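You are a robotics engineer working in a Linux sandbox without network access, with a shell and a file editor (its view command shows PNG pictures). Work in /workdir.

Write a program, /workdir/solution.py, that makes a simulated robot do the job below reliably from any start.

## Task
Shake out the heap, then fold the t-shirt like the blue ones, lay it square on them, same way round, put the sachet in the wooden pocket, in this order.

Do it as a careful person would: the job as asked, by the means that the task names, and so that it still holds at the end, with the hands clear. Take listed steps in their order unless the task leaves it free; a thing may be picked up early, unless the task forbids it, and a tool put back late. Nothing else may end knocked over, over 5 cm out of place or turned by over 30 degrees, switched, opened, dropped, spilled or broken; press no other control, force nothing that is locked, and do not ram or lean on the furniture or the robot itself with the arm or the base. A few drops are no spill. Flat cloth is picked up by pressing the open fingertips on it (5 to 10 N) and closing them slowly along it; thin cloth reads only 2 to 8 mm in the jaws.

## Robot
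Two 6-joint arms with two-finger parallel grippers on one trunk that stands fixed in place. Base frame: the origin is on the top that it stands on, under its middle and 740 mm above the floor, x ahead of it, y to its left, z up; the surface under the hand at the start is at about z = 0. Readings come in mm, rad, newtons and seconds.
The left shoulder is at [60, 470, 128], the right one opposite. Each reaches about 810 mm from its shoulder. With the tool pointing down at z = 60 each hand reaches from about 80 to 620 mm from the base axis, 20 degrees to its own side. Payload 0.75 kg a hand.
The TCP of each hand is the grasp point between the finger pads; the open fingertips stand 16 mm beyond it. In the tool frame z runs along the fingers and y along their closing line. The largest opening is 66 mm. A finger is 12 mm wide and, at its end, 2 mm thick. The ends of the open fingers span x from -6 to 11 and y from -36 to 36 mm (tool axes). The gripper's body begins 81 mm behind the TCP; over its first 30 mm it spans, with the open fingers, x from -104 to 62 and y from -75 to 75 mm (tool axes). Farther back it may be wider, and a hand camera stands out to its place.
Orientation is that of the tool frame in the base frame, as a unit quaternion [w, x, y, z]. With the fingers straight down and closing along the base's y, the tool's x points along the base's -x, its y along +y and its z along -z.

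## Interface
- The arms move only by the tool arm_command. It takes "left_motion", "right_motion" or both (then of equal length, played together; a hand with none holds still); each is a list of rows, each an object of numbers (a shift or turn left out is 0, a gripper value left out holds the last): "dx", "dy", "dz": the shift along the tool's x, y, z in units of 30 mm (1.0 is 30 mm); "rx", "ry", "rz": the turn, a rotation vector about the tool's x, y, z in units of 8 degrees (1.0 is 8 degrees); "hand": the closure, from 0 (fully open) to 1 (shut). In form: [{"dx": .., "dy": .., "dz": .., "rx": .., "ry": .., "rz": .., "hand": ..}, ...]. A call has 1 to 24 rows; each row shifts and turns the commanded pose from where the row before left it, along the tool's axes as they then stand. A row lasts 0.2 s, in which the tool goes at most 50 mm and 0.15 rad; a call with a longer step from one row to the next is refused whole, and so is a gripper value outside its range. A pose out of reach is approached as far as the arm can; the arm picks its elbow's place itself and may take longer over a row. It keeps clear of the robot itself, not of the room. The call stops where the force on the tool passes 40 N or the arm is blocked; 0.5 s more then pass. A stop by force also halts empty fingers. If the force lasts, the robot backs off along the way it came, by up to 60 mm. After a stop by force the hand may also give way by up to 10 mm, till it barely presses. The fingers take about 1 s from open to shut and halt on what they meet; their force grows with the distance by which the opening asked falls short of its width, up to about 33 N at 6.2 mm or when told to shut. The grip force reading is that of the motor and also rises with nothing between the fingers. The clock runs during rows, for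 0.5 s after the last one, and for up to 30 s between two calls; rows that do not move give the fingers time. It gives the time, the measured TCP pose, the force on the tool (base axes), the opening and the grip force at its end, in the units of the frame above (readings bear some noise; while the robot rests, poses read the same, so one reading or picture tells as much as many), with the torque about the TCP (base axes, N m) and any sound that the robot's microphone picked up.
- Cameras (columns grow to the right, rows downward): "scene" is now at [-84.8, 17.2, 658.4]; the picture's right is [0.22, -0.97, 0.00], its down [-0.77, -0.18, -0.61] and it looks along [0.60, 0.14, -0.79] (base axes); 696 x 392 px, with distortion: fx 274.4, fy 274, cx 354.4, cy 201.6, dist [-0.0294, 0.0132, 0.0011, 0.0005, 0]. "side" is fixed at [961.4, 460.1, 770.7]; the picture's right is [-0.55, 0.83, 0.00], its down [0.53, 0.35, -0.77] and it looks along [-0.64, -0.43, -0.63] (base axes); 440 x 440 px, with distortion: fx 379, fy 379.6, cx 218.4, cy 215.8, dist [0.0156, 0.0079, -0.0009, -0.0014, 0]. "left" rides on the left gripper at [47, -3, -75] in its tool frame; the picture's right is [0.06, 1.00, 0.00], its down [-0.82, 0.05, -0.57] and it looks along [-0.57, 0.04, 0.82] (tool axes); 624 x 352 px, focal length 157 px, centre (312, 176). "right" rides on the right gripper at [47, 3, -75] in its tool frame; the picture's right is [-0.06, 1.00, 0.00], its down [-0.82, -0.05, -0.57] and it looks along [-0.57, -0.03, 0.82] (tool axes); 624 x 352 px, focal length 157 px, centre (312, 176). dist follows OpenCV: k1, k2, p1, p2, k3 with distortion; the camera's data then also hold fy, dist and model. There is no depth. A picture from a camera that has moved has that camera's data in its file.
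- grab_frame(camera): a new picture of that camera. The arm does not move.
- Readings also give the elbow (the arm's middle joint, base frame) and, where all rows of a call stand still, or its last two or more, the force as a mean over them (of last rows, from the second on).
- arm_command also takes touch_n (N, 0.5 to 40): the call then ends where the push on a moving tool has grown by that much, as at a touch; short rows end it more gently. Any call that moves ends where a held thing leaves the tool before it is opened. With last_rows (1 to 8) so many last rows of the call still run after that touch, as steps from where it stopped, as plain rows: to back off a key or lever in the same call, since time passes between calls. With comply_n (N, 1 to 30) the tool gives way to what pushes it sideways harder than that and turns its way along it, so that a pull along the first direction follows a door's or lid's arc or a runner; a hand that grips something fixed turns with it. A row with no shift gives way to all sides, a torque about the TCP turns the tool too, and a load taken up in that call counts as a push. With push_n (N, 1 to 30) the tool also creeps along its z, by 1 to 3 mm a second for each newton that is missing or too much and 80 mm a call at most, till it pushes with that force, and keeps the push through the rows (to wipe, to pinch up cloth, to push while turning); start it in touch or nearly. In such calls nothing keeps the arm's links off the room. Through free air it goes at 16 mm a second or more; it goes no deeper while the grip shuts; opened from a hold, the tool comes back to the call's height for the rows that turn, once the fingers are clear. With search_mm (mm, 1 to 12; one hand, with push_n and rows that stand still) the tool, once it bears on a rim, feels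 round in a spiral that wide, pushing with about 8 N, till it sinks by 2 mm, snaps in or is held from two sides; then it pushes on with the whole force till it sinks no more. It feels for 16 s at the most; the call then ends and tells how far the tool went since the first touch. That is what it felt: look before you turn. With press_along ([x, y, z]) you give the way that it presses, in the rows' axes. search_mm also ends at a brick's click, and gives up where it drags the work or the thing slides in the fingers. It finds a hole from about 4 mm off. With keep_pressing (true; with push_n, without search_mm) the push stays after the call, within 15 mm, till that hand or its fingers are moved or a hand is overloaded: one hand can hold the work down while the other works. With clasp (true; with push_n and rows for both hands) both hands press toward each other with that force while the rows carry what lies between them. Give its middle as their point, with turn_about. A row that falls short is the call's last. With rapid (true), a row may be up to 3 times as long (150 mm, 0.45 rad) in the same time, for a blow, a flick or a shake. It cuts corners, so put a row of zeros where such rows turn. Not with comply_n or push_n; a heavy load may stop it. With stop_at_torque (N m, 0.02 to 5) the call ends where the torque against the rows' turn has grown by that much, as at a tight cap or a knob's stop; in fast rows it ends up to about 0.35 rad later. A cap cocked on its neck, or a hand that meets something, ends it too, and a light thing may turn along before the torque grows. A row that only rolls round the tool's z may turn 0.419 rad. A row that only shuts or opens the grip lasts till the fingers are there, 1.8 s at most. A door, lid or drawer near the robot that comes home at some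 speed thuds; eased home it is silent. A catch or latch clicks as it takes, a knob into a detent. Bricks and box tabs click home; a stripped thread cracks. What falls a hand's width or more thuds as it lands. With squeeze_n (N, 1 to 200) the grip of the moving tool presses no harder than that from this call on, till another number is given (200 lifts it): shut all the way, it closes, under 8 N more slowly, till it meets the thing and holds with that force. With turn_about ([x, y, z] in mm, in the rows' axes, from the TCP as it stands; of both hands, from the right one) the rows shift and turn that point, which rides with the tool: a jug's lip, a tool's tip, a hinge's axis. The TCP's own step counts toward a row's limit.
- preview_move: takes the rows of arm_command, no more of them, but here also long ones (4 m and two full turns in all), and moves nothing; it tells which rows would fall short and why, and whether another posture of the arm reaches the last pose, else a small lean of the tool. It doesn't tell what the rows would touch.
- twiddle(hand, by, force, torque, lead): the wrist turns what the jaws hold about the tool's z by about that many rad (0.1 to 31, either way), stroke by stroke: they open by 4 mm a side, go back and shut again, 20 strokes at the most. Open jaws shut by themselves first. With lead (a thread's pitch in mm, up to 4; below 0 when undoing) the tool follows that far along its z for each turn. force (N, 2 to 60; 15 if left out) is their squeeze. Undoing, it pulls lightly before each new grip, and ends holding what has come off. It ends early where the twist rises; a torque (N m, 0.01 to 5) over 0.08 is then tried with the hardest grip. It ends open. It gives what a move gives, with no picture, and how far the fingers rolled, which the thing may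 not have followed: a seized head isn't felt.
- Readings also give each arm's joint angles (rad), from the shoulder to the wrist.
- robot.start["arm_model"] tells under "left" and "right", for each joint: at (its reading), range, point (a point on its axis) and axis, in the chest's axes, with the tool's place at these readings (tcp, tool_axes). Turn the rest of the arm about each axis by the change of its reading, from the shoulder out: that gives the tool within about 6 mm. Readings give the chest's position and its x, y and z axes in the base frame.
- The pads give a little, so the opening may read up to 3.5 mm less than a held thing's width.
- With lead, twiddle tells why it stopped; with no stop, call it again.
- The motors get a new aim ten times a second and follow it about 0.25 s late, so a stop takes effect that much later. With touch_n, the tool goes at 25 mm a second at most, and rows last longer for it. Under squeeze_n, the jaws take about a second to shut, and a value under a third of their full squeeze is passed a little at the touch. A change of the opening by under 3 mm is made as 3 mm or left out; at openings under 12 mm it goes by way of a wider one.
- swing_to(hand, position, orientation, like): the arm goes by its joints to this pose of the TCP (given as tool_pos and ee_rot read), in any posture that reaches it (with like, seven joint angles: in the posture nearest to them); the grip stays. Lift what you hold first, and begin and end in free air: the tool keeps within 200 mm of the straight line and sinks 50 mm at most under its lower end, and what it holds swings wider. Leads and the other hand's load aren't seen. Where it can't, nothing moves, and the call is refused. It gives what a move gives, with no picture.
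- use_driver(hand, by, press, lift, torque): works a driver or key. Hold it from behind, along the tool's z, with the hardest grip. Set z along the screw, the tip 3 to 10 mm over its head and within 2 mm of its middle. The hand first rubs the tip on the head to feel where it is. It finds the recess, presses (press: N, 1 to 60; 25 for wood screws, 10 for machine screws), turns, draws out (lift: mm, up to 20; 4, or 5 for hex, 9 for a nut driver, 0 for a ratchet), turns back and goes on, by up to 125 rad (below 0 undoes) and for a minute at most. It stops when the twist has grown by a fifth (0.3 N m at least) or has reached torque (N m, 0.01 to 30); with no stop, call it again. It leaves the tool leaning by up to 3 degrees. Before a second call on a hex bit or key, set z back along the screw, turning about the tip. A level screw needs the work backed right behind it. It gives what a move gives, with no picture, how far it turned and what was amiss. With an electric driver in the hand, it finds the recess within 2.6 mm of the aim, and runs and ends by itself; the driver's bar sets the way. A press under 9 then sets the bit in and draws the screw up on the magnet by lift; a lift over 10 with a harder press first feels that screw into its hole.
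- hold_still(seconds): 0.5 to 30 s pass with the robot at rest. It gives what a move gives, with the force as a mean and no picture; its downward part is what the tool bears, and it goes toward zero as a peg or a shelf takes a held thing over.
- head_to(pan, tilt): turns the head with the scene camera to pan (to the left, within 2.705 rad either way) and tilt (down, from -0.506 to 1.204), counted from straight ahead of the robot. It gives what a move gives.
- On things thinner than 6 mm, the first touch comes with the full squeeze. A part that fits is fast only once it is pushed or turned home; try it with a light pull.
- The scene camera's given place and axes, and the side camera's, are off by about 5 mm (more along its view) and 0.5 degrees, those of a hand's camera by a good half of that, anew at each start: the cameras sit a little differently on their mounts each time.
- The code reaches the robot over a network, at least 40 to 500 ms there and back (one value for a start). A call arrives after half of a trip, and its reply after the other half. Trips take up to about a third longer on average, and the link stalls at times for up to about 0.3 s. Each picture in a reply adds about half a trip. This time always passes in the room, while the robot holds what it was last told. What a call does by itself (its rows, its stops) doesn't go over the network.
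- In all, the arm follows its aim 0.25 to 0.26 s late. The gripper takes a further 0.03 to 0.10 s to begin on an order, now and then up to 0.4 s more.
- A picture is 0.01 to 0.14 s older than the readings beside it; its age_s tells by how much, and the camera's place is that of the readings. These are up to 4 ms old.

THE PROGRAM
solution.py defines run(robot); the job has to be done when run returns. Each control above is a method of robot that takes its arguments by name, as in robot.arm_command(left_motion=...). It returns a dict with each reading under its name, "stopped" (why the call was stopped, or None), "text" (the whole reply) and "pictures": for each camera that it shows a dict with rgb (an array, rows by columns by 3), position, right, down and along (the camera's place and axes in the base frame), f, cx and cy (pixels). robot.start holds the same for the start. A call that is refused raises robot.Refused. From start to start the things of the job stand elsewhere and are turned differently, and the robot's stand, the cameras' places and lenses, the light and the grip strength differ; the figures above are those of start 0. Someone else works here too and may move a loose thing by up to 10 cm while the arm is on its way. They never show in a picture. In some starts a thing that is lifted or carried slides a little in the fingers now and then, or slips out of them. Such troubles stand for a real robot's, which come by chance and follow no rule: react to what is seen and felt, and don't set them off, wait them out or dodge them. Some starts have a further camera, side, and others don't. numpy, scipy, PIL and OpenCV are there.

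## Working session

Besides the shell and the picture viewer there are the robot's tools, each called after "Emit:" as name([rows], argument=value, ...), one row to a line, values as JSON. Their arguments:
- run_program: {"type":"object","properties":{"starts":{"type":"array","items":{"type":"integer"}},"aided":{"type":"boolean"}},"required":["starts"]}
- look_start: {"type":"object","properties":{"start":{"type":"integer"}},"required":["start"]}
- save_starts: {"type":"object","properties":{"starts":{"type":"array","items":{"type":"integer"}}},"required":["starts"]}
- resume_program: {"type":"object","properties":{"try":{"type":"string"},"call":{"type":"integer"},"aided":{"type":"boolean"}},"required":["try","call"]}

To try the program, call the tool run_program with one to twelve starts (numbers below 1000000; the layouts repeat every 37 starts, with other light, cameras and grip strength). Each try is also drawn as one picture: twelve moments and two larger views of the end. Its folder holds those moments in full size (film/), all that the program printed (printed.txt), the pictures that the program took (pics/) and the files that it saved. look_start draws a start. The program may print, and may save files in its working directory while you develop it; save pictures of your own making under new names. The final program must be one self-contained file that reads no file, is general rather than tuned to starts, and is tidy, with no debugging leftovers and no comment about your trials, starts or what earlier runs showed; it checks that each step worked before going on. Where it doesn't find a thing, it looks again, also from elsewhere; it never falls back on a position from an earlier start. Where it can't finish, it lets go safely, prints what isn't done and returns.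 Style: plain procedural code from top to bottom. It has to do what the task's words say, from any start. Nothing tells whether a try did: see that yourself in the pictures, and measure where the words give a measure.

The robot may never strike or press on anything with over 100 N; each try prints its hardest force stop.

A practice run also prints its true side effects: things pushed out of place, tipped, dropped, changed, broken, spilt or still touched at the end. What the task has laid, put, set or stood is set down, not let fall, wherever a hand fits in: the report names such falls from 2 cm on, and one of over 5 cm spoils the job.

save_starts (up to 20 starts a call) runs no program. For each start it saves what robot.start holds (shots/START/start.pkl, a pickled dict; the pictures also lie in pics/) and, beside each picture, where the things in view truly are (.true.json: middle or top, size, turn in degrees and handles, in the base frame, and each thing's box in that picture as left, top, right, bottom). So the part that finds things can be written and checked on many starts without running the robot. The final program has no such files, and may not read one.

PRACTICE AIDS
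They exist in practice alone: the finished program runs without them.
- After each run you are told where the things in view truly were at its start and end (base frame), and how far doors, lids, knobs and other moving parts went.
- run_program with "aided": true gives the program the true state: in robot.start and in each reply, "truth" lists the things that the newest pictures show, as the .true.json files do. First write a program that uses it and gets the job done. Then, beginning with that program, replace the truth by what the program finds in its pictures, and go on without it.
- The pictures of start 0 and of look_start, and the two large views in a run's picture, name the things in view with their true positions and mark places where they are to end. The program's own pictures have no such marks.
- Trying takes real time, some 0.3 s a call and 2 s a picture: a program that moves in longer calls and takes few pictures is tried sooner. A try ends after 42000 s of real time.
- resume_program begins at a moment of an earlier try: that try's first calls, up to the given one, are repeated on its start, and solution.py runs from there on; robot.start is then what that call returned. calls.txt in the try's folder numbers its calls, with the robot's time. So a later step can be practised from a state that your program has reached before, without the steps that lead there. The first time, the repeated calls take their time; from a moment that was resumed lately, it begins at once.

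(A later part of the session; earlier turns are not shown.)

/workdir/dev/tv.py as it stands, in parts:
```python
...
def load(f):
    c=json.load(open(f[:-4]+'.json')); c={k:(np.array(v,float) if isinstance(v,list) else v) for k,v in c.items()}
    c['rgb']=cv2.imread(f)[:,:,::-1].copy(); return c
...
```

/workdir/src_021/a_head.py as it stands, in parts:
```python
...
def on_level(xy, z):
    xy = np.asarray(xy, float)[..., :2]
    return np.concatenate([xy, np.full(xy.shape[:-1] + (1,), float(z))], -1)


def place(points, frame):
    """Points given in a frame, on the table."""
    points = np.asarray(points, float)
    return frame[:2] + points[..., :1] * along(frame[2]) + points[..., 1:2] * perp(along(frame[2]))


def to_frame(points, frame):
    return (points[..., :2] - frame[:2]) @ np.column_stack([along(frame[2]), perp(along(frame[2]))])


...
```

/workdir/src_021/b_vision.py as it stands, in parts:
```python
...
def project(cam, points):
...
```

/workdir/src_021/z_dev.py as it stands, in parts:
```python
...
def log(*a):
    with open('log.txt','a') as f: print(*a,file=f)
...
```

View /workdir/view/m.png

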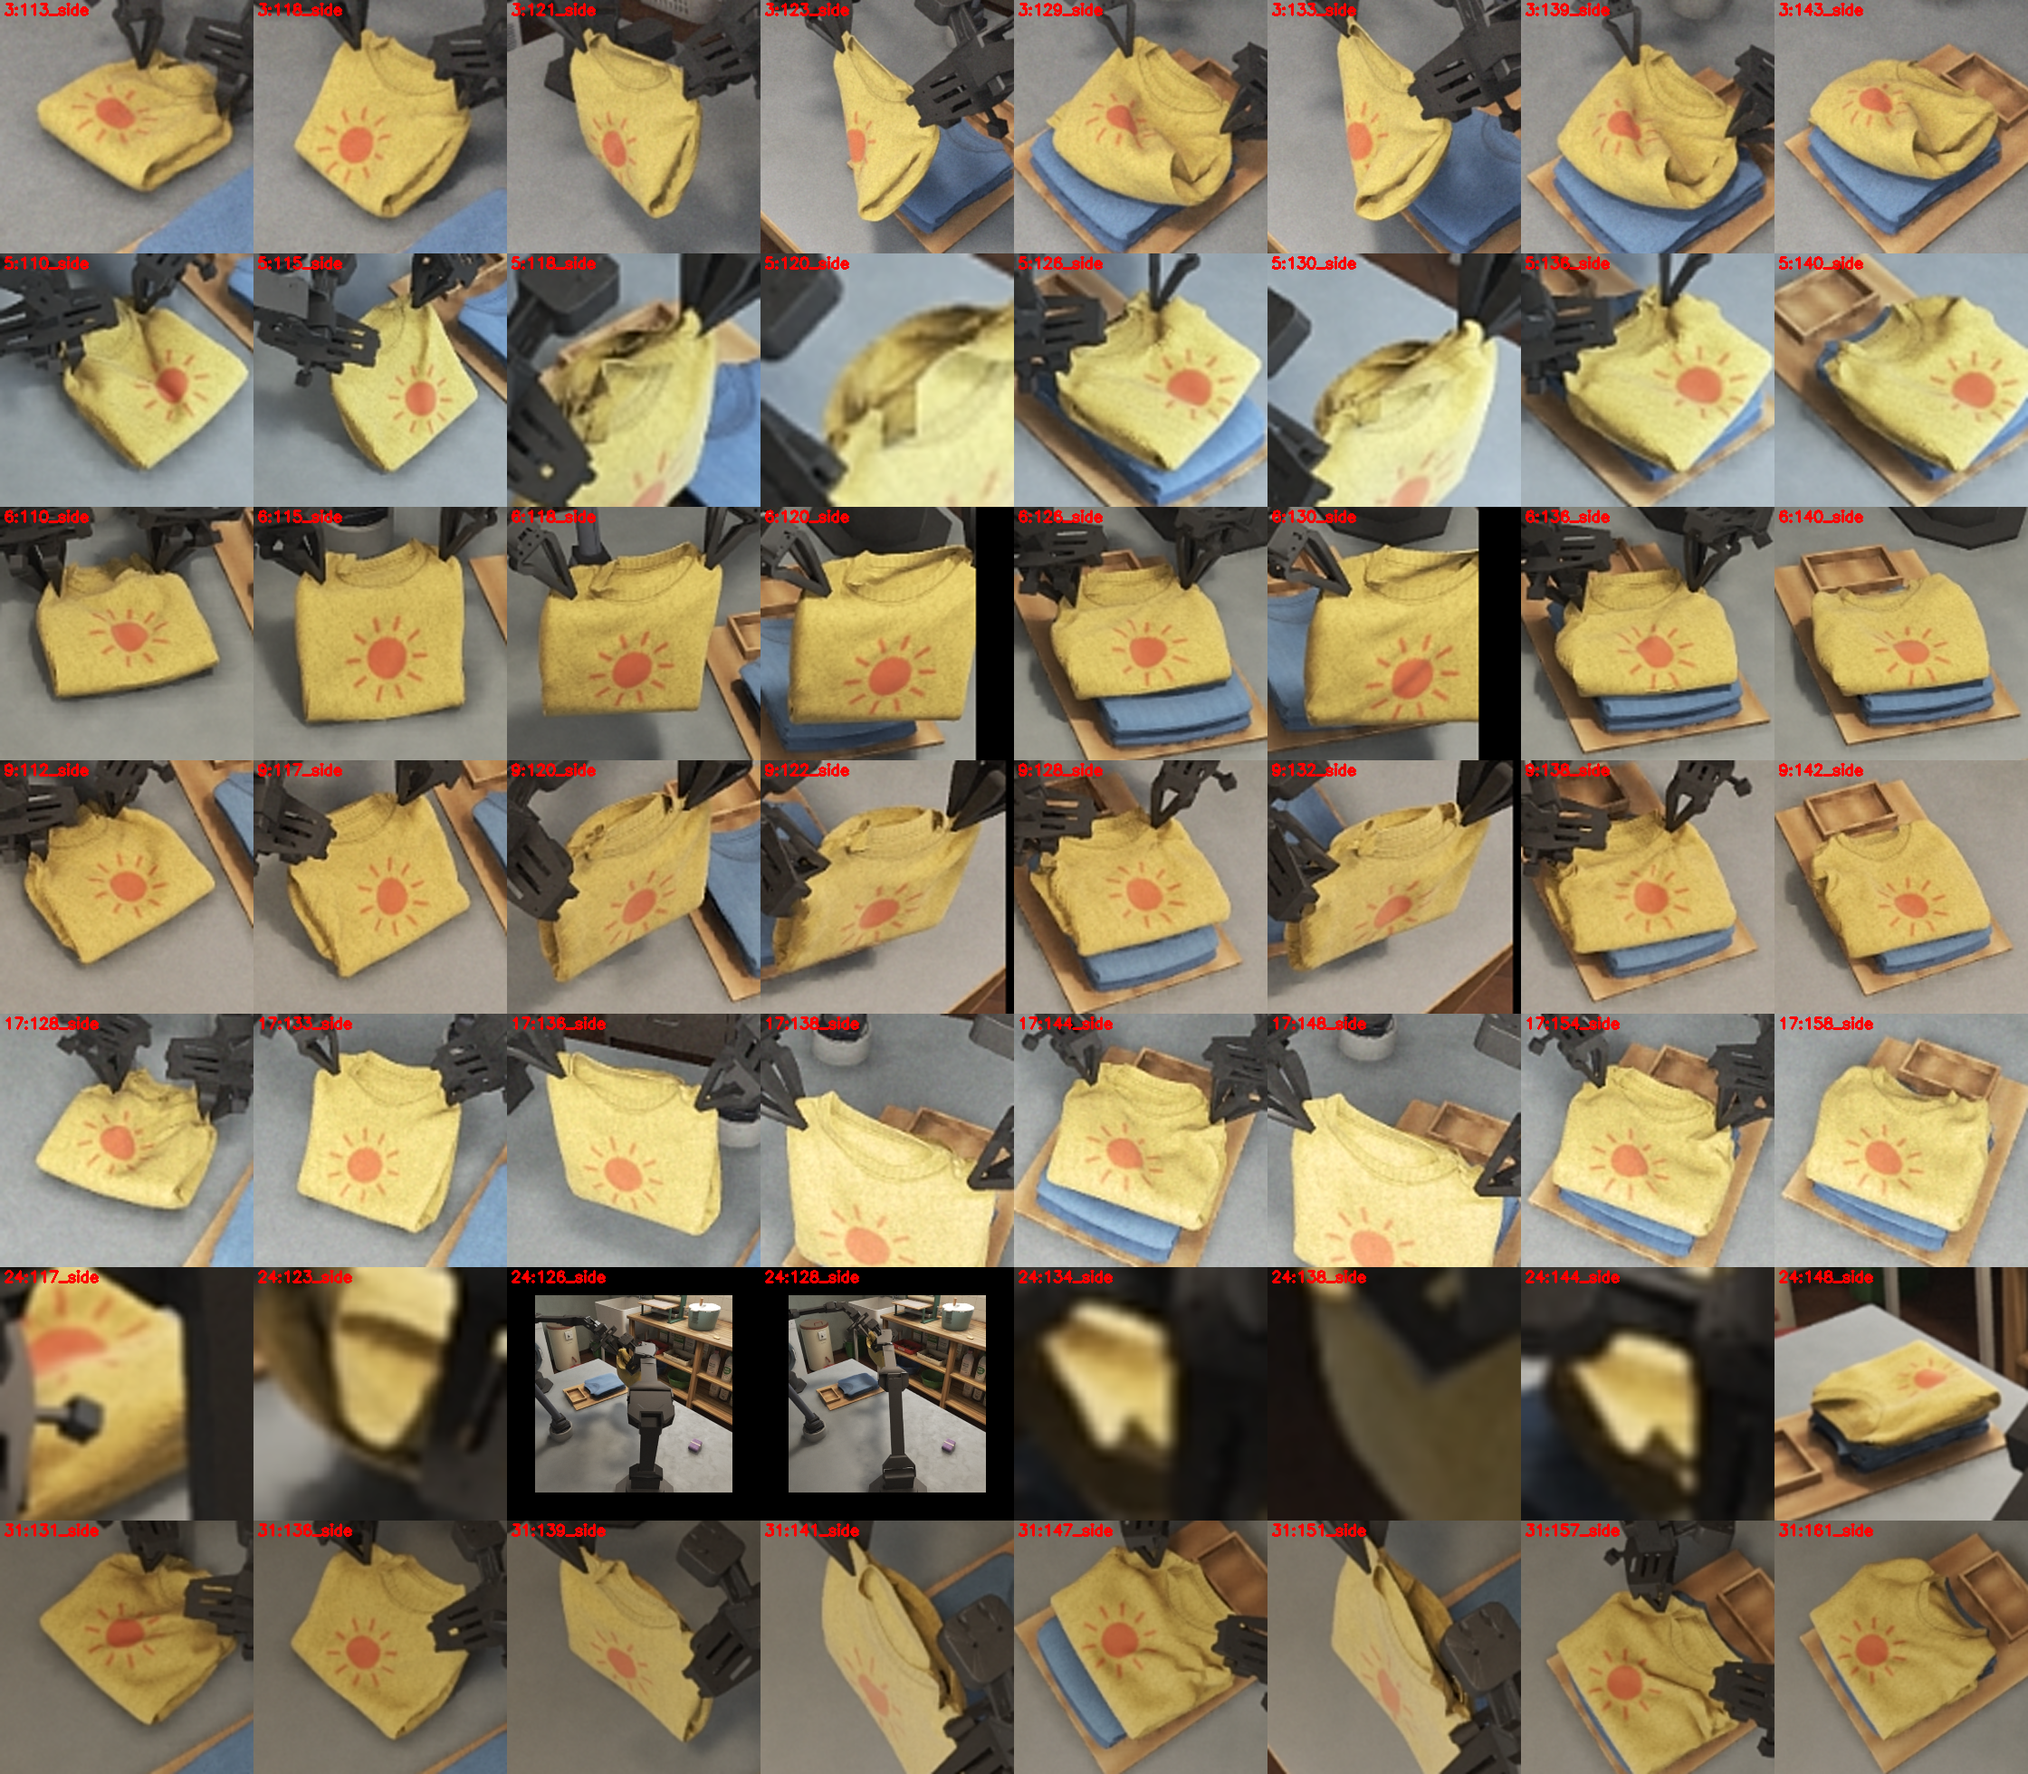

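```bash
cd /workdir && cat > dev/hang2.py <<'E'
import sys,re,glob; sys.path.insert(0,'/workdir/dev'); sys.path.insert(0,'/workdir')
from tv import load
import numpy as np, cv2, os, solution as m
m.log=lambda *a:None
ims=[]
def view(c,fr,z,S=1.,n=150):
    uu,vv=np.meshgrid(np.arange(n,-n,-S),np.arange(n,-n,-S),indexing='ij')
    im=cv2.remap(c['rgb'],m.project(c,m.on_level(m.place(np.stack([uu,vv],-1),fr),z)),None,cv2.INTER_CUBIC)[:,:,::-1].copy()
    for v in(-94,94): im[::5,int((n+v)/S)]=(255,0,0)
    for u in(-114,114): im[int((n+u)/S),::5]=(255,0,0)
    return im
for r in sys.argv[1:]:
    L=open(r+'/log.txt').read(); g=re.findall(r'hang pile \[([^\]]*)\] goal \[([^\]]*)\]',L); half=np.array(re.findall(r'half \[([^\]]*)\]',L)[0].split(),float)
    fs=sorted(glob.glob(r+'/pics/*_scene.png')); fs=fs[-(2*len(g)+1):]
    for k,(p,go) in enumerate(g):
        pile=np.array(p.split(),float); goal=np.array(go.split(),float); du=m.to_frame(goal,pile)[0]
        v,z=np.meshgrid(np.arange(150,-150,-1.),np.arange(340,40,-1.)); P=np.dstack([m.place(np.dstack([half[0]+16+du-8+0*v,v]),pile),z])
        c=load(fs[2*k]); im=cv2.remap(c['rgb'],m.project(c,P),None,cv2.INTER_CUBIC)[:,:,::-1].copy()
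        for x in(56,244): im[::5,x]=(255,0,0)
        cv2.putText(im,r.split('start')[-1],(4,20),0,0.7,(0,0,255),2); ims+=[im,view(load(fs[2*k+1]),pile,64)]
    ims.append(view(load(fs[-1]),pile,64))
    while len(ims)%5: ims.append(ims[0]*0)
cv2.imwrite('/workdir/view/m.png',np.vstack([np.hstack(ims[i:i+5]) for i in range(0,len(ims),5)]))
E
python3 dev/hang2.py runs/021_start{3,5,6,9,17,24,31}; cp view/m.png view/a.png; for s in 1 13 29; do ls runs/021_start$s/pics | grep png | tr '\n' ' ' | sed 's/.png//g' | cut -c300-; echo; done; for s in 3 5 6 9 17 24 31; do echo "## $s"; grep -A1 -E 'packet|hang pile|on pile' runs/021_start$s/log.txt | grep -o "'corners.*top_z': [0-9.]*"; grep 'truth' runs/021_start$s/log.txt | tail -3 | cut -c1-400; done
```

```text
102_scene 103_scene 105_left 106_right 111_side 113_left 114_right 115_scene 116_side 119_scene 121_left 122_right 128_side 130_left 131_right 132_scene 133_side 137_scene 139_left 140_right 144_side 147_left 148_right 149_scene 150_side 153_scene 155_left 156_right 161_side 164_left 165_right 166_scene 167_side 

101_scene 102_scene 103_scene 105_left 106_right 113_side 115_left 116_right 117_scene 118_side 121_scene 123_left 124_right 131_side 133_left 134_right 135_scene 136_side 140_scene 142_left 143_right 148_side 151_left 152_right 153_scene 154_side 157_scene 159_left 160_right 166_side 169_left 170_right 171_scene 172_side 177_scene 179_left 183_scene 185_scene 187_scene 188_scene 190_left 191_right 

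101_scene 102_scene 104_left 105_right 111_side 113_left 114_right 115_scene 116_side 120_scene 122_left 123_right 130_left 134_side 136_left 137_right 138_scene 139_side 143_scene 145_left 146_right 151_side 154_left 155_right 156_scene 157_side 160_scene 162_left 163_right 169_side 172_left 173_right 174_scene 175_side 179_scene 181_left 185_scene 187_scene 188_scene 

## 3
'corners': [[183.0, 44.0, 3.0], [181.0, -128.0, 10.0], [373.0, -126.0, 28.0], [374.0, 35.0, 20.0]], 'top_z': 43.0
'corners': [[265.0, 83.0, 35.0], [426.0, 64.0, 19.0], [440.0, 258.0, 95.0], [279.0, 274.0, 63.0]], 'top_z': 126.0
      truth {'centre': [503.0, 181.0, 184.0], 'corners': [[414.0, 143.0, 158.0], [489.0, 65.0, 252.0], [602.0, 226.0, 147.0], [520.0, 272.0, 242.0]], 'top_z': 316.0, 'own_corners': [[445.0, 145.0, 189.0], [491.0, 197.0, 250.0], [490.0, 187.0, 162.0], [460.0, 112.0, 139.0]], 'lies_open': 0.15, 'neck': [497.0, 155.0, 303.0]}
      truth {'centre': [497.0, 148.0, 178.0], 'corners': [[414.0, 140.0, 118.0], [482.0, 30.0, 249.0], [599.0, 184.0, 151.0], [514.0, 240.0, 247.0]], 'top_z': 306.0, 'own_corners': [[414.0, 163.0, 149.0], [486.0, 165.0, 245.0], [488.0, 151.0, 157.0], [450.0, 58.0, 131.0]], 'lies_open': 0.16, 'neck': [496.0, 124.0, 295.0]}
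      truth {'centre': [371.0, 173.0, 64.0], 'corners': [[265.0, 83.0, 35.0], [426.0, 64.0, 19.0], [440.0, 258.0, 95.0], [279.0, 274.0, 63.0]], 'top_z': 126.0, 'own_corners': [[322.0, 158.0, 51.0], [296.0, 210.0, 68.0], [366.0, 171.0, 83.0], [405.0, 76.0, 16.0]], 'lies_open': 0.28, 'neck': [259.0, 168.0, 51.0]}
## 5
'corners': [[182.0, 41.0, 3.0], [184.0, -135.0, 11.0], [382.0, -145.0, 16.0], [378.0, 32.0, 19.0]], 'top_z': 47.0
'corners': [[304.0, 254.0, 72.0], [292.0, 94.0, 67.0], [484.0, 85.0, 67.0], [468.0, 270.0, 66.0]], 'top_z': 107.0
      truth {'centre': [508.0, 176.0, 198.0], 'corners': [[489.0, 69.0, 259.0], [531.0, 88.0, 119.0], [539.0, 272.0, 144.0], [494.0, 272.0, 192.0]], 'top_z': 309.0, 'own_corners': [[487.0, 141.0, 275.0], [495.0, 186.0, 269.0], [493.0, 205.0, 174.0], [496.0, 108.0, 164.0]], 'lies_open': 0.11, 'neck': [507.0, 169.0, 301.0]}
      truth {'centre': [538.0, 158.0, 201.0], 'corners': [[521.0, 256.0, 179.0], [517.0, 54.0, 265.0], [567.0, 68.0, 128.0], [567.0, 252.0, 142.0]], 'top_z': 315.0, 'own_corners': [[513.0, 127.0, 280.0], [527.0, 170.0, 266.0], [520.0, 195.0, 172.0], [525.0, 89.0, 168.0]], 'lies_open': 0.1, 'neck': [545.0, 154.0, 298.0]}
      truth {'centre': [394.0, 176.0, 66.0], 'corners': [[304.0, 254.0, 72.0], [292.0, 94.0, 67.0], [484.0, 85.0, 67.0], [468.0, 270.0, 66.0]], 'top_z': 107.0, 'own_corners': [[313.0, 150.0, 55.0], [322.0, 198.0, 58.0], [405.0, 209.0, 61.0], [416.0, 102.0, 62.0]], 'lies_open': 0.25, 'neck': [292.0, 181.0, 52.0]}
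## 6
'corners': [[137.0, -123.0, 6.0], [330.0, -148.0, 18.0], [350.0, 27.0, 22.0], [150.0, 52.0, 3.0]], 'top_z': 46.0
'corners': [[248.0, 120.0, 67.0], [399.0, 72.0, 70.0], [449.0, 254.0, 65.0], [276.0, 296.0, 73.0]], 'top_z': 94.0
      truth {'centre': [477.0, 170.0, 201.0], 'corners': [[443.0, 80.0, 274.0], [482.0, 64.0, 178.0], [539.0, 237.0, 135.0], [475.0, 273.0, 220.0]], 'top_z': 314.0, 'own_corners': [[439.0, 130.0, 267.0], [467.0, 210.0, 270.0], [472.0, 169.0, 181.0], [467.0, 116.0, 182.0]], 'lies_open': 0.11, 'neck': [456.0, 189.0, 303.0]}
      truth {'centre': [507.0, 173.0, 197.0], 'corners': [[466.0, 89.0, 160.0], [515.0, 64.0, 151.0], [571.0, 239.0, 133.0], [502.0, 276.0, 195.0]], 'top_z': 309.0, 'own_corners': [[474.0, 144.0, 261.0], [501.0, 212.0, 253.0], [505.0, 178.0, 173.0], [494.0, 121.0, 173.0]], 'lies_open': 0.11, 'neck': [496.0, 193.0, 303.0]}
      truth {'centre': [348.0, 187.0, 66.0], 'corners': [[248.0, 120.0, 67.0], [399.0, 72.0, 70.0], [449.0, 254.0, 65.0], [276.0, 296.0, 73.0]], 'top_z': 94.0, 'own_corners': [[267.0, 152.0, 54.0], [302.0, 233.0, 70.0], [362.0, 191.0, 62.0], [357.0, 127.0, 68.0]], 'lies_open': 0.26, 'neck': [256.0, 214.0, 51.0]}
## 9
'corners': [[178.0, -119.0, 8.0], [375.0, -136.0, 18.0], [383.0, 52.0, 18.0], [184.0, 55.0, 7.0]], 'top_z': 43.0
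'corners': [[262.0, 131.0, 65.0], [426.0, 65.0, 39.0], [500.0, 233.0, 56.0], [337.0, 289.0, 72.0]], 'top_z': 89.0
      truth {'centre': [515.0, 162.0, 189.0], 'corners': [[473.0, 74.0, 229.0], [521.0, 68.0, 135.0], [571.0, 246.0, 123.0], [520.0, 258.0, 168.0]], 'top_z': 311.0, 'own_corners': [[494.0, 140.0, 295.0], [509.0, 176.0, 244.0], [512.0, 154.0, 165.0], [492.0, 63.0, 145.0]], 'lies_open': 0.1, 'neck': [509.0, 173.0, 287.0]}
      truth {'centre': [532.0, 149.0, 184.0], 'corners': [[489.0, 58.0, 209.0], [540.0, 48.0, 140.0], [586.0, 237.0, 122.0], [530.0, 244.0, 156.0]], 'top_z': 304.0, 'own_corners': [[503.0, 126.0, 283.0], [528.0, 157.0, 234.0], [540.0, 147.0, 155.0], [511.0, 50.0, 139.0]], 'lies_open': 0.1, 'neck': [523.0, 157.0, 284.0]}
      truth {'centre': [381.0, 175.0, 63.0], 'corners': [[262.0, 131.0, 65.0], [426.0, 65.0, 39.0], [500.0, 233.0, 56.0], [337.0, 289.0, 72.0]], 'top_z': 89.0, 'own_corners': [[284.0, 176.0, 63.0], [336.0, 208.0, 58.0], [410.0, 174.0, 62.0], [386.0, 76.0, 30.0]], 'lies_open': 0.27, 'neck': [297.0, 209.0, 60.0]}
## 17
'corners': [[177.0, 43.0, 2.0], [174.0, -135.0, 2.0], [364.0, -139.0, 18.0], [374.0, 31.0, 25.0]], 'top_z': 49.0
'corners': [[268.0, 95.0, 69.0], [452.0, 93.0, 52.0], [467.0, 275.0, 68.0], [287.0, 275.0, 82.0]], 'top_z': 97.0
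      truth {'centre': [493.0, 183.0, 191.0], 'corners': [[470.0, 80.0, 291.0], [502.0, 88.0, 195.0], [538.0, 274.0, 122.0], [498.0, 284.0, 165.0]], 'top_z': 316.0, 'own_corners': [[467.0, 128.0, 273.0], [482.0, 214.0, 262.0], [501.0, 167.0, 196.0], [487.0, 118.0, 148.0]], 'lies_open': 0.1, 'neck': [486.0, 170.0, 301.0]}
      truth {'centre': [515.0, 169.0, 191.0], 'corners': [[489.0, 66.0, 292.0], [545.0, 78.0, 140.0], [558.0, 261.0, 120.0], [511.0, 269.0, 186.0]], 'top_z': 317.0, 'own_corners': [[489.0, 112.0, 275.0], [509.0, 199.0, 259.0], [525.0, 163.0, 184.0], [509.0, 99.0, 145.0]], 'lies_open': 0.11, 'neck': [504.0, 157.0, 301.0]}
      truth {'centre': [372.0, 187.0, 65.0], 'corners': [[268.0, 95.0, 69.0], [452.0, 93.0, 52.0], [467.0, 275.0, 68.0], [287.0, 275.0, 82.0]], 'top_z': 97.0, 'own_corners': [[272.0, 131.0, 53.0], [306.0, 225.0, 74.0], [376.0, 186.0, 62.0], [403.0, 114.0, 60.0]], 'lies_open': 0.27, 'neck': [272.0, 183.0, 55.0]}
## 24
'corners': [[170.0, 35.0, 2.0], [172.0, -150.0, 7.0], [364.0, -157.0, 12.0], [367.0, 29.0, 22.0]], 'top_z': 46.0
'corners': [[277.0, 92.0, 68.0], [458.0, 59.0, 75.0], [481.0, 256.0, 68.0], [288.0, 250.0, 72.0]], 'top_z': 91.0
      truth {'centre': [512.0, 152.0, 191.0], 'corners': [[484.0, 56.0, 269.0], [534.0, 52.0, 134.0], [565.0, 246.0, 131.0], [526.0, 262.0, 178.0]], 'top_z': 318.0, 'own_corners': [[484.0, 128.0, 259.0], [488.0, 184.0, 260.0], [521.0, 141.0, 144.0], [487.0, 81.0, 184.0]], 'lies_open': 0.12, 'neck': [495.0, 148.0, 300.0]}
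      truth {'centre': [527.0, 143.0, 189.0], 'corners': [[493.0, 51.0, 165.0], [554.0, 41.0, 123.0], [586.0, 235.0, 131.0], [535.0, 245.0, 222.0]], 'top_z': 320.0, 'own_corners': [[493.0, 121.0, 255.0], [506.0, 173.0, 257.0], [535.0, 136.0, 140.0], [497.0, 72.0, 174.0]], 'lies_open': 0.13, 'neck': [493.0, 144.0, 298.0]}
      truth {'centre': [387.0, 166.0, 64.0], 'corners': [[277.0, 92.0, 68.0], [458.0, 59.0, 75.0], [481.0, 256.0, 68.0], [288.0, 250.0, 72.0]], 'top_z': 91.0, 'own_corners': [[296.0, 152.0, 63.0], [312.0, 205.0, 57.0], [423.0, 147.0, 62.0], [380.0, 92.0, 58.0]], 'lies_open': 0.29, 'neck': [274.0, 179.0, 51.0]}
## 31
'corners': [[156.0, 15.0, 5.0], [166.0, -164.0, 12.0], [572.0, -118.0, 2.0], [566.0, 26.0, 9.0]], 'top_z': 38.0
'corners': [[155.0, 19.0, 26.0], [170.0, -163.0, 9.0], [367.0, -157.0, 20.0], [352.0, 38.0, 17.0]], 'top_z': 46.0
'corners': [[244.0, 113.0, 70.0], [420.0, 75.0, 68.0], [457.0, 272.0, 63.0], [270.0, 293.0, 90.0]], 'top_z': 96.0
      truth {'centre': [470.0, 197.0, 195.0], 'corners': [[444.0, 89.0, 245.0], [477.0, 94.0, 194.0], [514.0, 294.0, 118.0], [473.0, 304.0, 166.0]], 'top_z': 325.0, 'own_corners': [[435.0, 157.0, 284.0], [467.0, 234.0, 271.0], [477.0, 274.0, 208.0], [465.0, 173.0, 169.0]], 'lies_open': 0.1, 'neck': [459.0, 194.0, 309.0]}
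      truth {'centre': [504.0, 185.0, 202.0], 'corners': [[479.0, 75.0, 247.0], [532.0, 83.0, 129.0], [550.0, 278.0, 121.0], [500.0, 289.0, 191.0]], 'top_z': 331.0, 'own_corners': [[463.0, 150.0, 295.0], [501.0, 225.0, 267.0], [509.0, 261.0, 202.0], [498.0, 160.0, 175.0]], 'lies_open': 0.11, 'neck': [493.0, 185.0, 317.0]}
      truth {'centre': [348.0, 187.0, 65.0], 'corners': [[244.0, 113.0, 70.0], [420.0, 75.0, 68.0], [457.0, 272.0, 63.0], [270.0, 293.0, 90.0]], 'top_z': 96.0, 'own_corners': [[259.0, 174.0, 55.0], [293.0, 242.0, 73.0], [358.0, 270.0, 66.0], [357.0, 152.0, 61.0]], 'lies_open': 0.29, 'neck': [250.0, 206.0, 52.0]}
```

View /workdir/view/a.png

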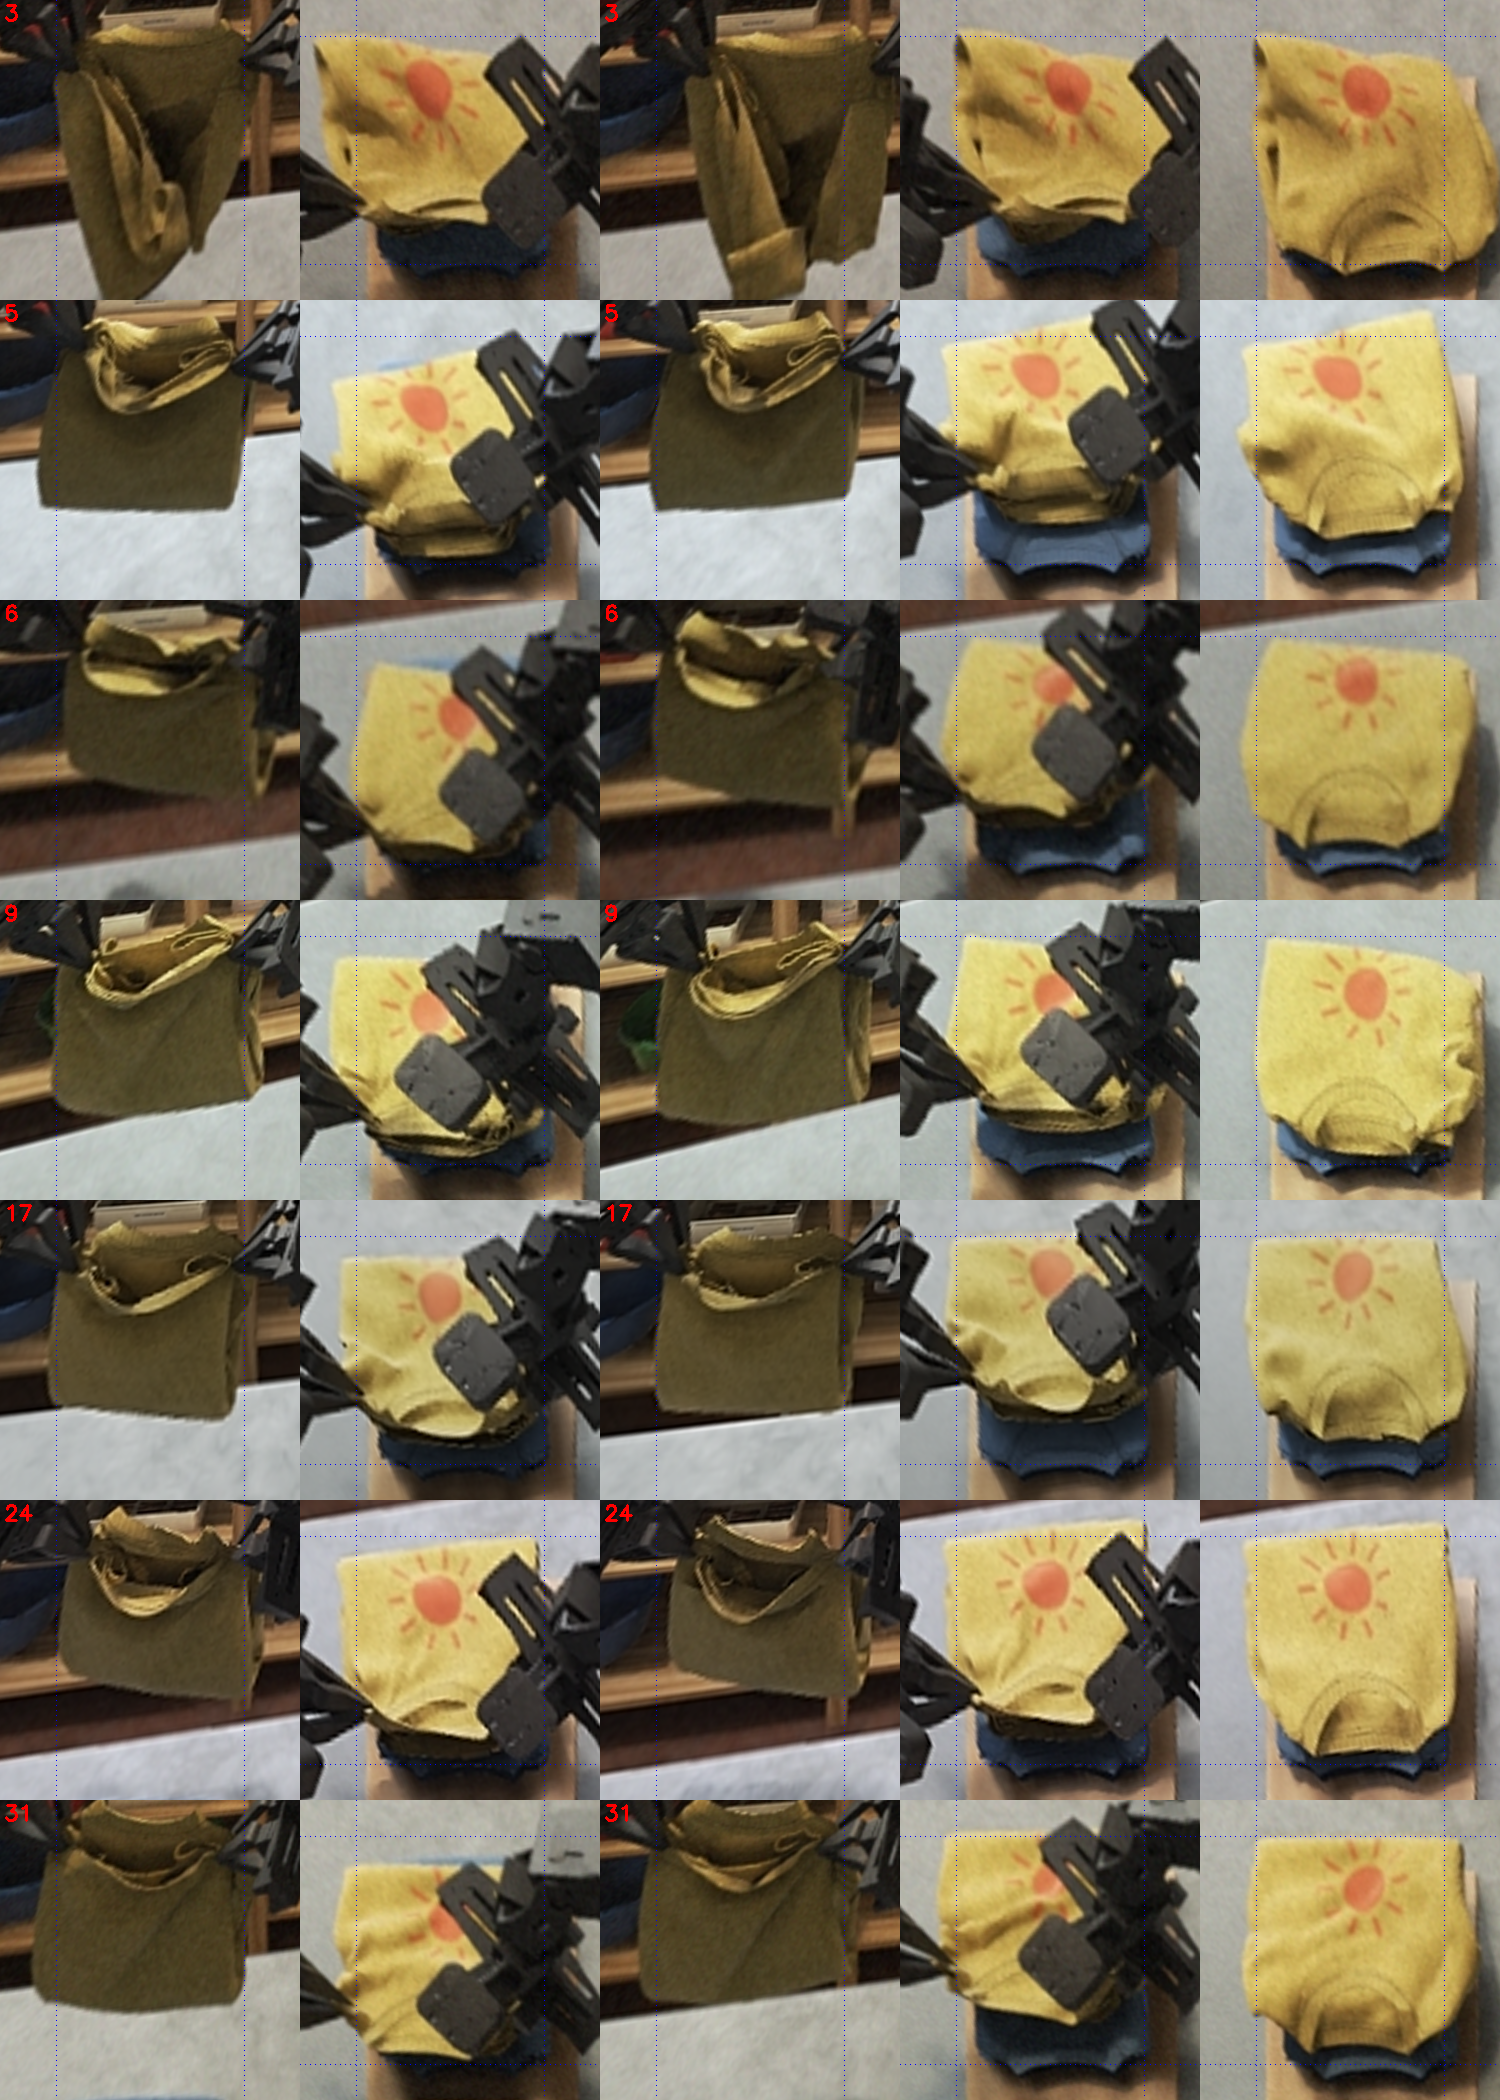

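```bash
cd /workdir && H=300 B=90,420,-220,110 python3 dev/sheet.py runs/021_start1 103 105 106 113 115 runs/021_start1 119 121 130 132 runs/021_start13 103 105 106 116 117 runs/021_start13 121 124 134 135 runs/021_start29 102 104 105 113 115 runs/021_start29 120 122 136 138; for s in 1 13 29 3 24; do echo "## $s"; awk '/== .* packet/{f=1} f' runs/021_start$s/log.txt | grep -v truth | awk '/corner/{g=1} g' | head -22 | cut -c1-170; done
```

```text
## 1
   corner left -106 98
   corner right -101 101
   match left [  4. -16.] miss 0.05
   edge left -2.0
   edge left 1.0
   match right [  8. -12.] miss 0.028
   edge right -1.0
   edge right 1.0
   lag {'left': array([ 1.9, -0.9,  8.8]), 'right': array([1.1, 2.8, 8. ])} F {'left': np.float64(2.6), 'right': np.float64(3.1)}
[down] t=181.2
    l tip=[223.   33.3  10.8] err=[ 2.9 -2.1 13.5] F=[0.8, 1.9, 15.7] w=41.6 g=1.6
    r tip=[ 192.6 -135.9    7. ] err=[2.1 3.8 9. ] F=[-1.1, -1.8, 14.2] w=41.4 g=0.5
[pinch] t=183.6
    l tip=[225.1  14.5   8.4] err=[ 1.4 -3.  16.3] F=[-3.1, 6.7, 11.4] w=3.5 g=26.6
    r tip=[ 201.5 -122.7    5.8] err=[ 1.   3.7 13.2] F=[-5.0, -6.6, 13.1] w=5.5 g=27.0
   behind 5472.0 w [3.2, 5.3] T 7.6
   SCOOP AGAIN
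   corner left -97 112
   corner right -86 110
   match left [  0. -16.] miss 0.02
   edge left 0.0
   edge left 0.0
## 13
   corner left -107 86
   corner right -110 87
   match left [  0. -14.] miss 0.041
   edge left 0.0
   edge left 0.0
   match right [  8. -10.] miss 0.016
   edge right 1.0
   edge right -1.0
   lag {'left': array([4.6, 1.6, 5. ]), 'right': array([2.2, 4.4, 8.1])} F {'left': np.float64(1.4), 'right': np.float64(3.2)}
[down] t=160.8
    l tip=[208.6  19.5  11.2] err=[ 8.9 -1.6 12.2] F=[1.1, 1.3, 9.6] w=44.0 g=0.1
    r tip=[ 201.3 -128.2    5.5] err=[2.7 5.2 9. ] F=[0.3, 1.9, 2.5] w=43.5 g=0.0
[down] t=161.7
    r tip=[ 201.5 -128.     4.6] err=[ 2.9  5.5 13.1] F=[-3.8, -6.7, 24.2] w=44.5 g=2.5
[pinch] t=164.8
    l tip=[215.1   1.1  13. ] err=[ 5.3 -3.5 19.1] F=[-1.3, 7.8, 16.9] w=6.0 g=5.7
    r tip=[ 211.7 -112.9    3.9] err=[ 2.   6.6 14.3] F=[-4.3, -6.5, 13.0] w=3.2 g=26.4
   behind 11876.0 w [5.2, 3.0] T 5.6
   SCOOP AGAIN
   corner left -104 94
   corner right -108 93
   match left [ -6. -20.] miss 0.02
## 29
   corner left -100 99
   corner right -100 100
   match left [ 0. -2.] miss 0.032
   edge left 2.0
   edge left -7.0
   match right [4. 2.] miss 0.027
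   edge right -2.0
   edge right 1.0
   lag {'left': array([-1.2,  4.3,  4.6]), 'right': array([-2.2, -2.8,  5.4])} F {'left': np.float64(0.0), 'right': np.float64(0.1)}
[down] t=162.4
    l tip=[209.1  39.3   9.1] err=[1.2 0.9 9.1] F=[-0.2, 0.8, 2.9] w=40.6 g=0.1
    r tip=[ 185.9 -128.1    7.4] err=[-0.7  2.4  8.1] F=[-0.3, 1.1, 1.9] w=40.3 g=0.2
[down] t=163.3
    l tip=[209.7  38.1   7.7] err=[ 1.8 -0.2 15.6] F=[-2.6, 8.0, 15.4] w=41.6 g=2.6
    r tip=[ 186.4 -127.     3.5] err=[-0.2  3.5  9.2] F=[-1.5, -3.0, 11.5] w=40.6 g=1.0
[pinch] t=165.4
    l tip=[217.2  17.8   8.2] err=[ 3.8 -3.7 19.5] F=[-3.2, 7.8, 15.1] w=3.3 g=32.7
    r tip=[ 194.6 -111.9    4.1] err=[-0.1  4.4 13.2] F=[-3.9, -6.0, 13.8] w=5.9 g=32.8
   behind 2732.0 w [3.3, 5.6] T 6.7
   SCOOP AGAIN
   corner left -89 111
   corner right -93 101
## 3
   corner left -102 93
   corner right -104 94
   match left [  0. -12.] miss 0.023
   edge left 0.0
   edge left 0.0
   match right [  2. -10.] miss 0.025
   edge right 1.0
   edge right -3.0
   lag {'left': array([-0. ,  3.1,  3.4]), 'right': array([ 1.4, -3.1, -0.4])} F {'left': np.float64(0.3), 'right': np.float64(0.2)}
[down] t=146.8
    l tip=[199.8  24.    9.6] err=[ 3.1 -2.5  7.6] F=[-0.7, -0.8, 2.1] w=44.7 g=0.1
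    r tip=[ 208.2 -133.3   10.7] err=[5.1 2.1 3.8] F=[0.1, -0.5, 2.3] w=44.4 g=0.0
[down] t=148.2
    l tip=[200.5  22.5   7.7] err=[ 3.8 -4.  13.7] F=[-1.3, 5.0, 14.8] w=44.7 g=0.4
    r tip=[ 208.7 -131.7    6. ] err=[5.5 3.8 4.2] F=[2.0, 1.7, 3.1] w=44.4 g=0.0
[down] t=149.0
    r tip=[ 208.6 -132.     3.9] err=[5.4 3.5 7. ] F=[-1.1, -4.8, 17.0] w=44.9 g=0.8
[pinch] t=151.0
    l tip=[210.7   6.4   6.1] err=[ 2.6 -4.7 17.9] F=[-4.7, 7.1, 12.4] w=6.7 g=20.6
    r tip=[ 215.9 -116.8    2.1] err=[ 3.1  3.9 11. ] F=[-3.5, -7.3, 13.2] w=4.0 g=27.0
   behind 0.0 w [6.2, 3.9] T 2.2
   behind 0.0 w [6.0, 3.7] T -1.6
## 24
   corner left -105 96
   corner right -96 98
   match left [-14.   6.] miss 0.032
   edge left -2.0
   edge left 2.0
   match right [-12.   6.] miss 0.035
   edge right -1.0
   edge right 5.0
   lag {'left': array([-0.3,  3.9,  2.7]), 'right': array([ 0.8, -0.2,  3.6])} F {'left': np.float64(1.0), 'right': np.float64(1.9)}
[down] t=145.0
    l tip=[188.4  32.4  10.8] err=[ 2.2 -0.3  7.4] F=[-0.3, 4.8, 8.5] w=45.0 g=1.0
    r tip=[ 187.2 -134.3    9. ] err=[3.  2.4 6.1] F=[0.2, 0.5, 3.4] w=45.0 g=0.0
[down] t=145.8
    r tip=[ 187.4 -133.9    7. ] err=[3.1 2.9 8.7] F=[-2.7, -4.9, 19.4] w=45.3 g=1.4
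[pinch] t=147.8
    l tip=[197.6  15.1   6.6] err=[ 1.3 -1.4  9.2] F=[-3.1, 6.0, 7.3] w=2.8 g=26.6
    r tip=[ 197.9 -118.3    5.4] err=[ 2.8  4.6 12.4] F=[-3.2, -7.2, 14.8] w=4.3 g=27.1
   MISSED ['left']
   match left [-8. -2.] miss 0.066
   edge left -4.0
   edge left -2.0
   lag {'left': array([-1.1,  3. ,  2.3])} F {'left': np.float64(1.2)}
```

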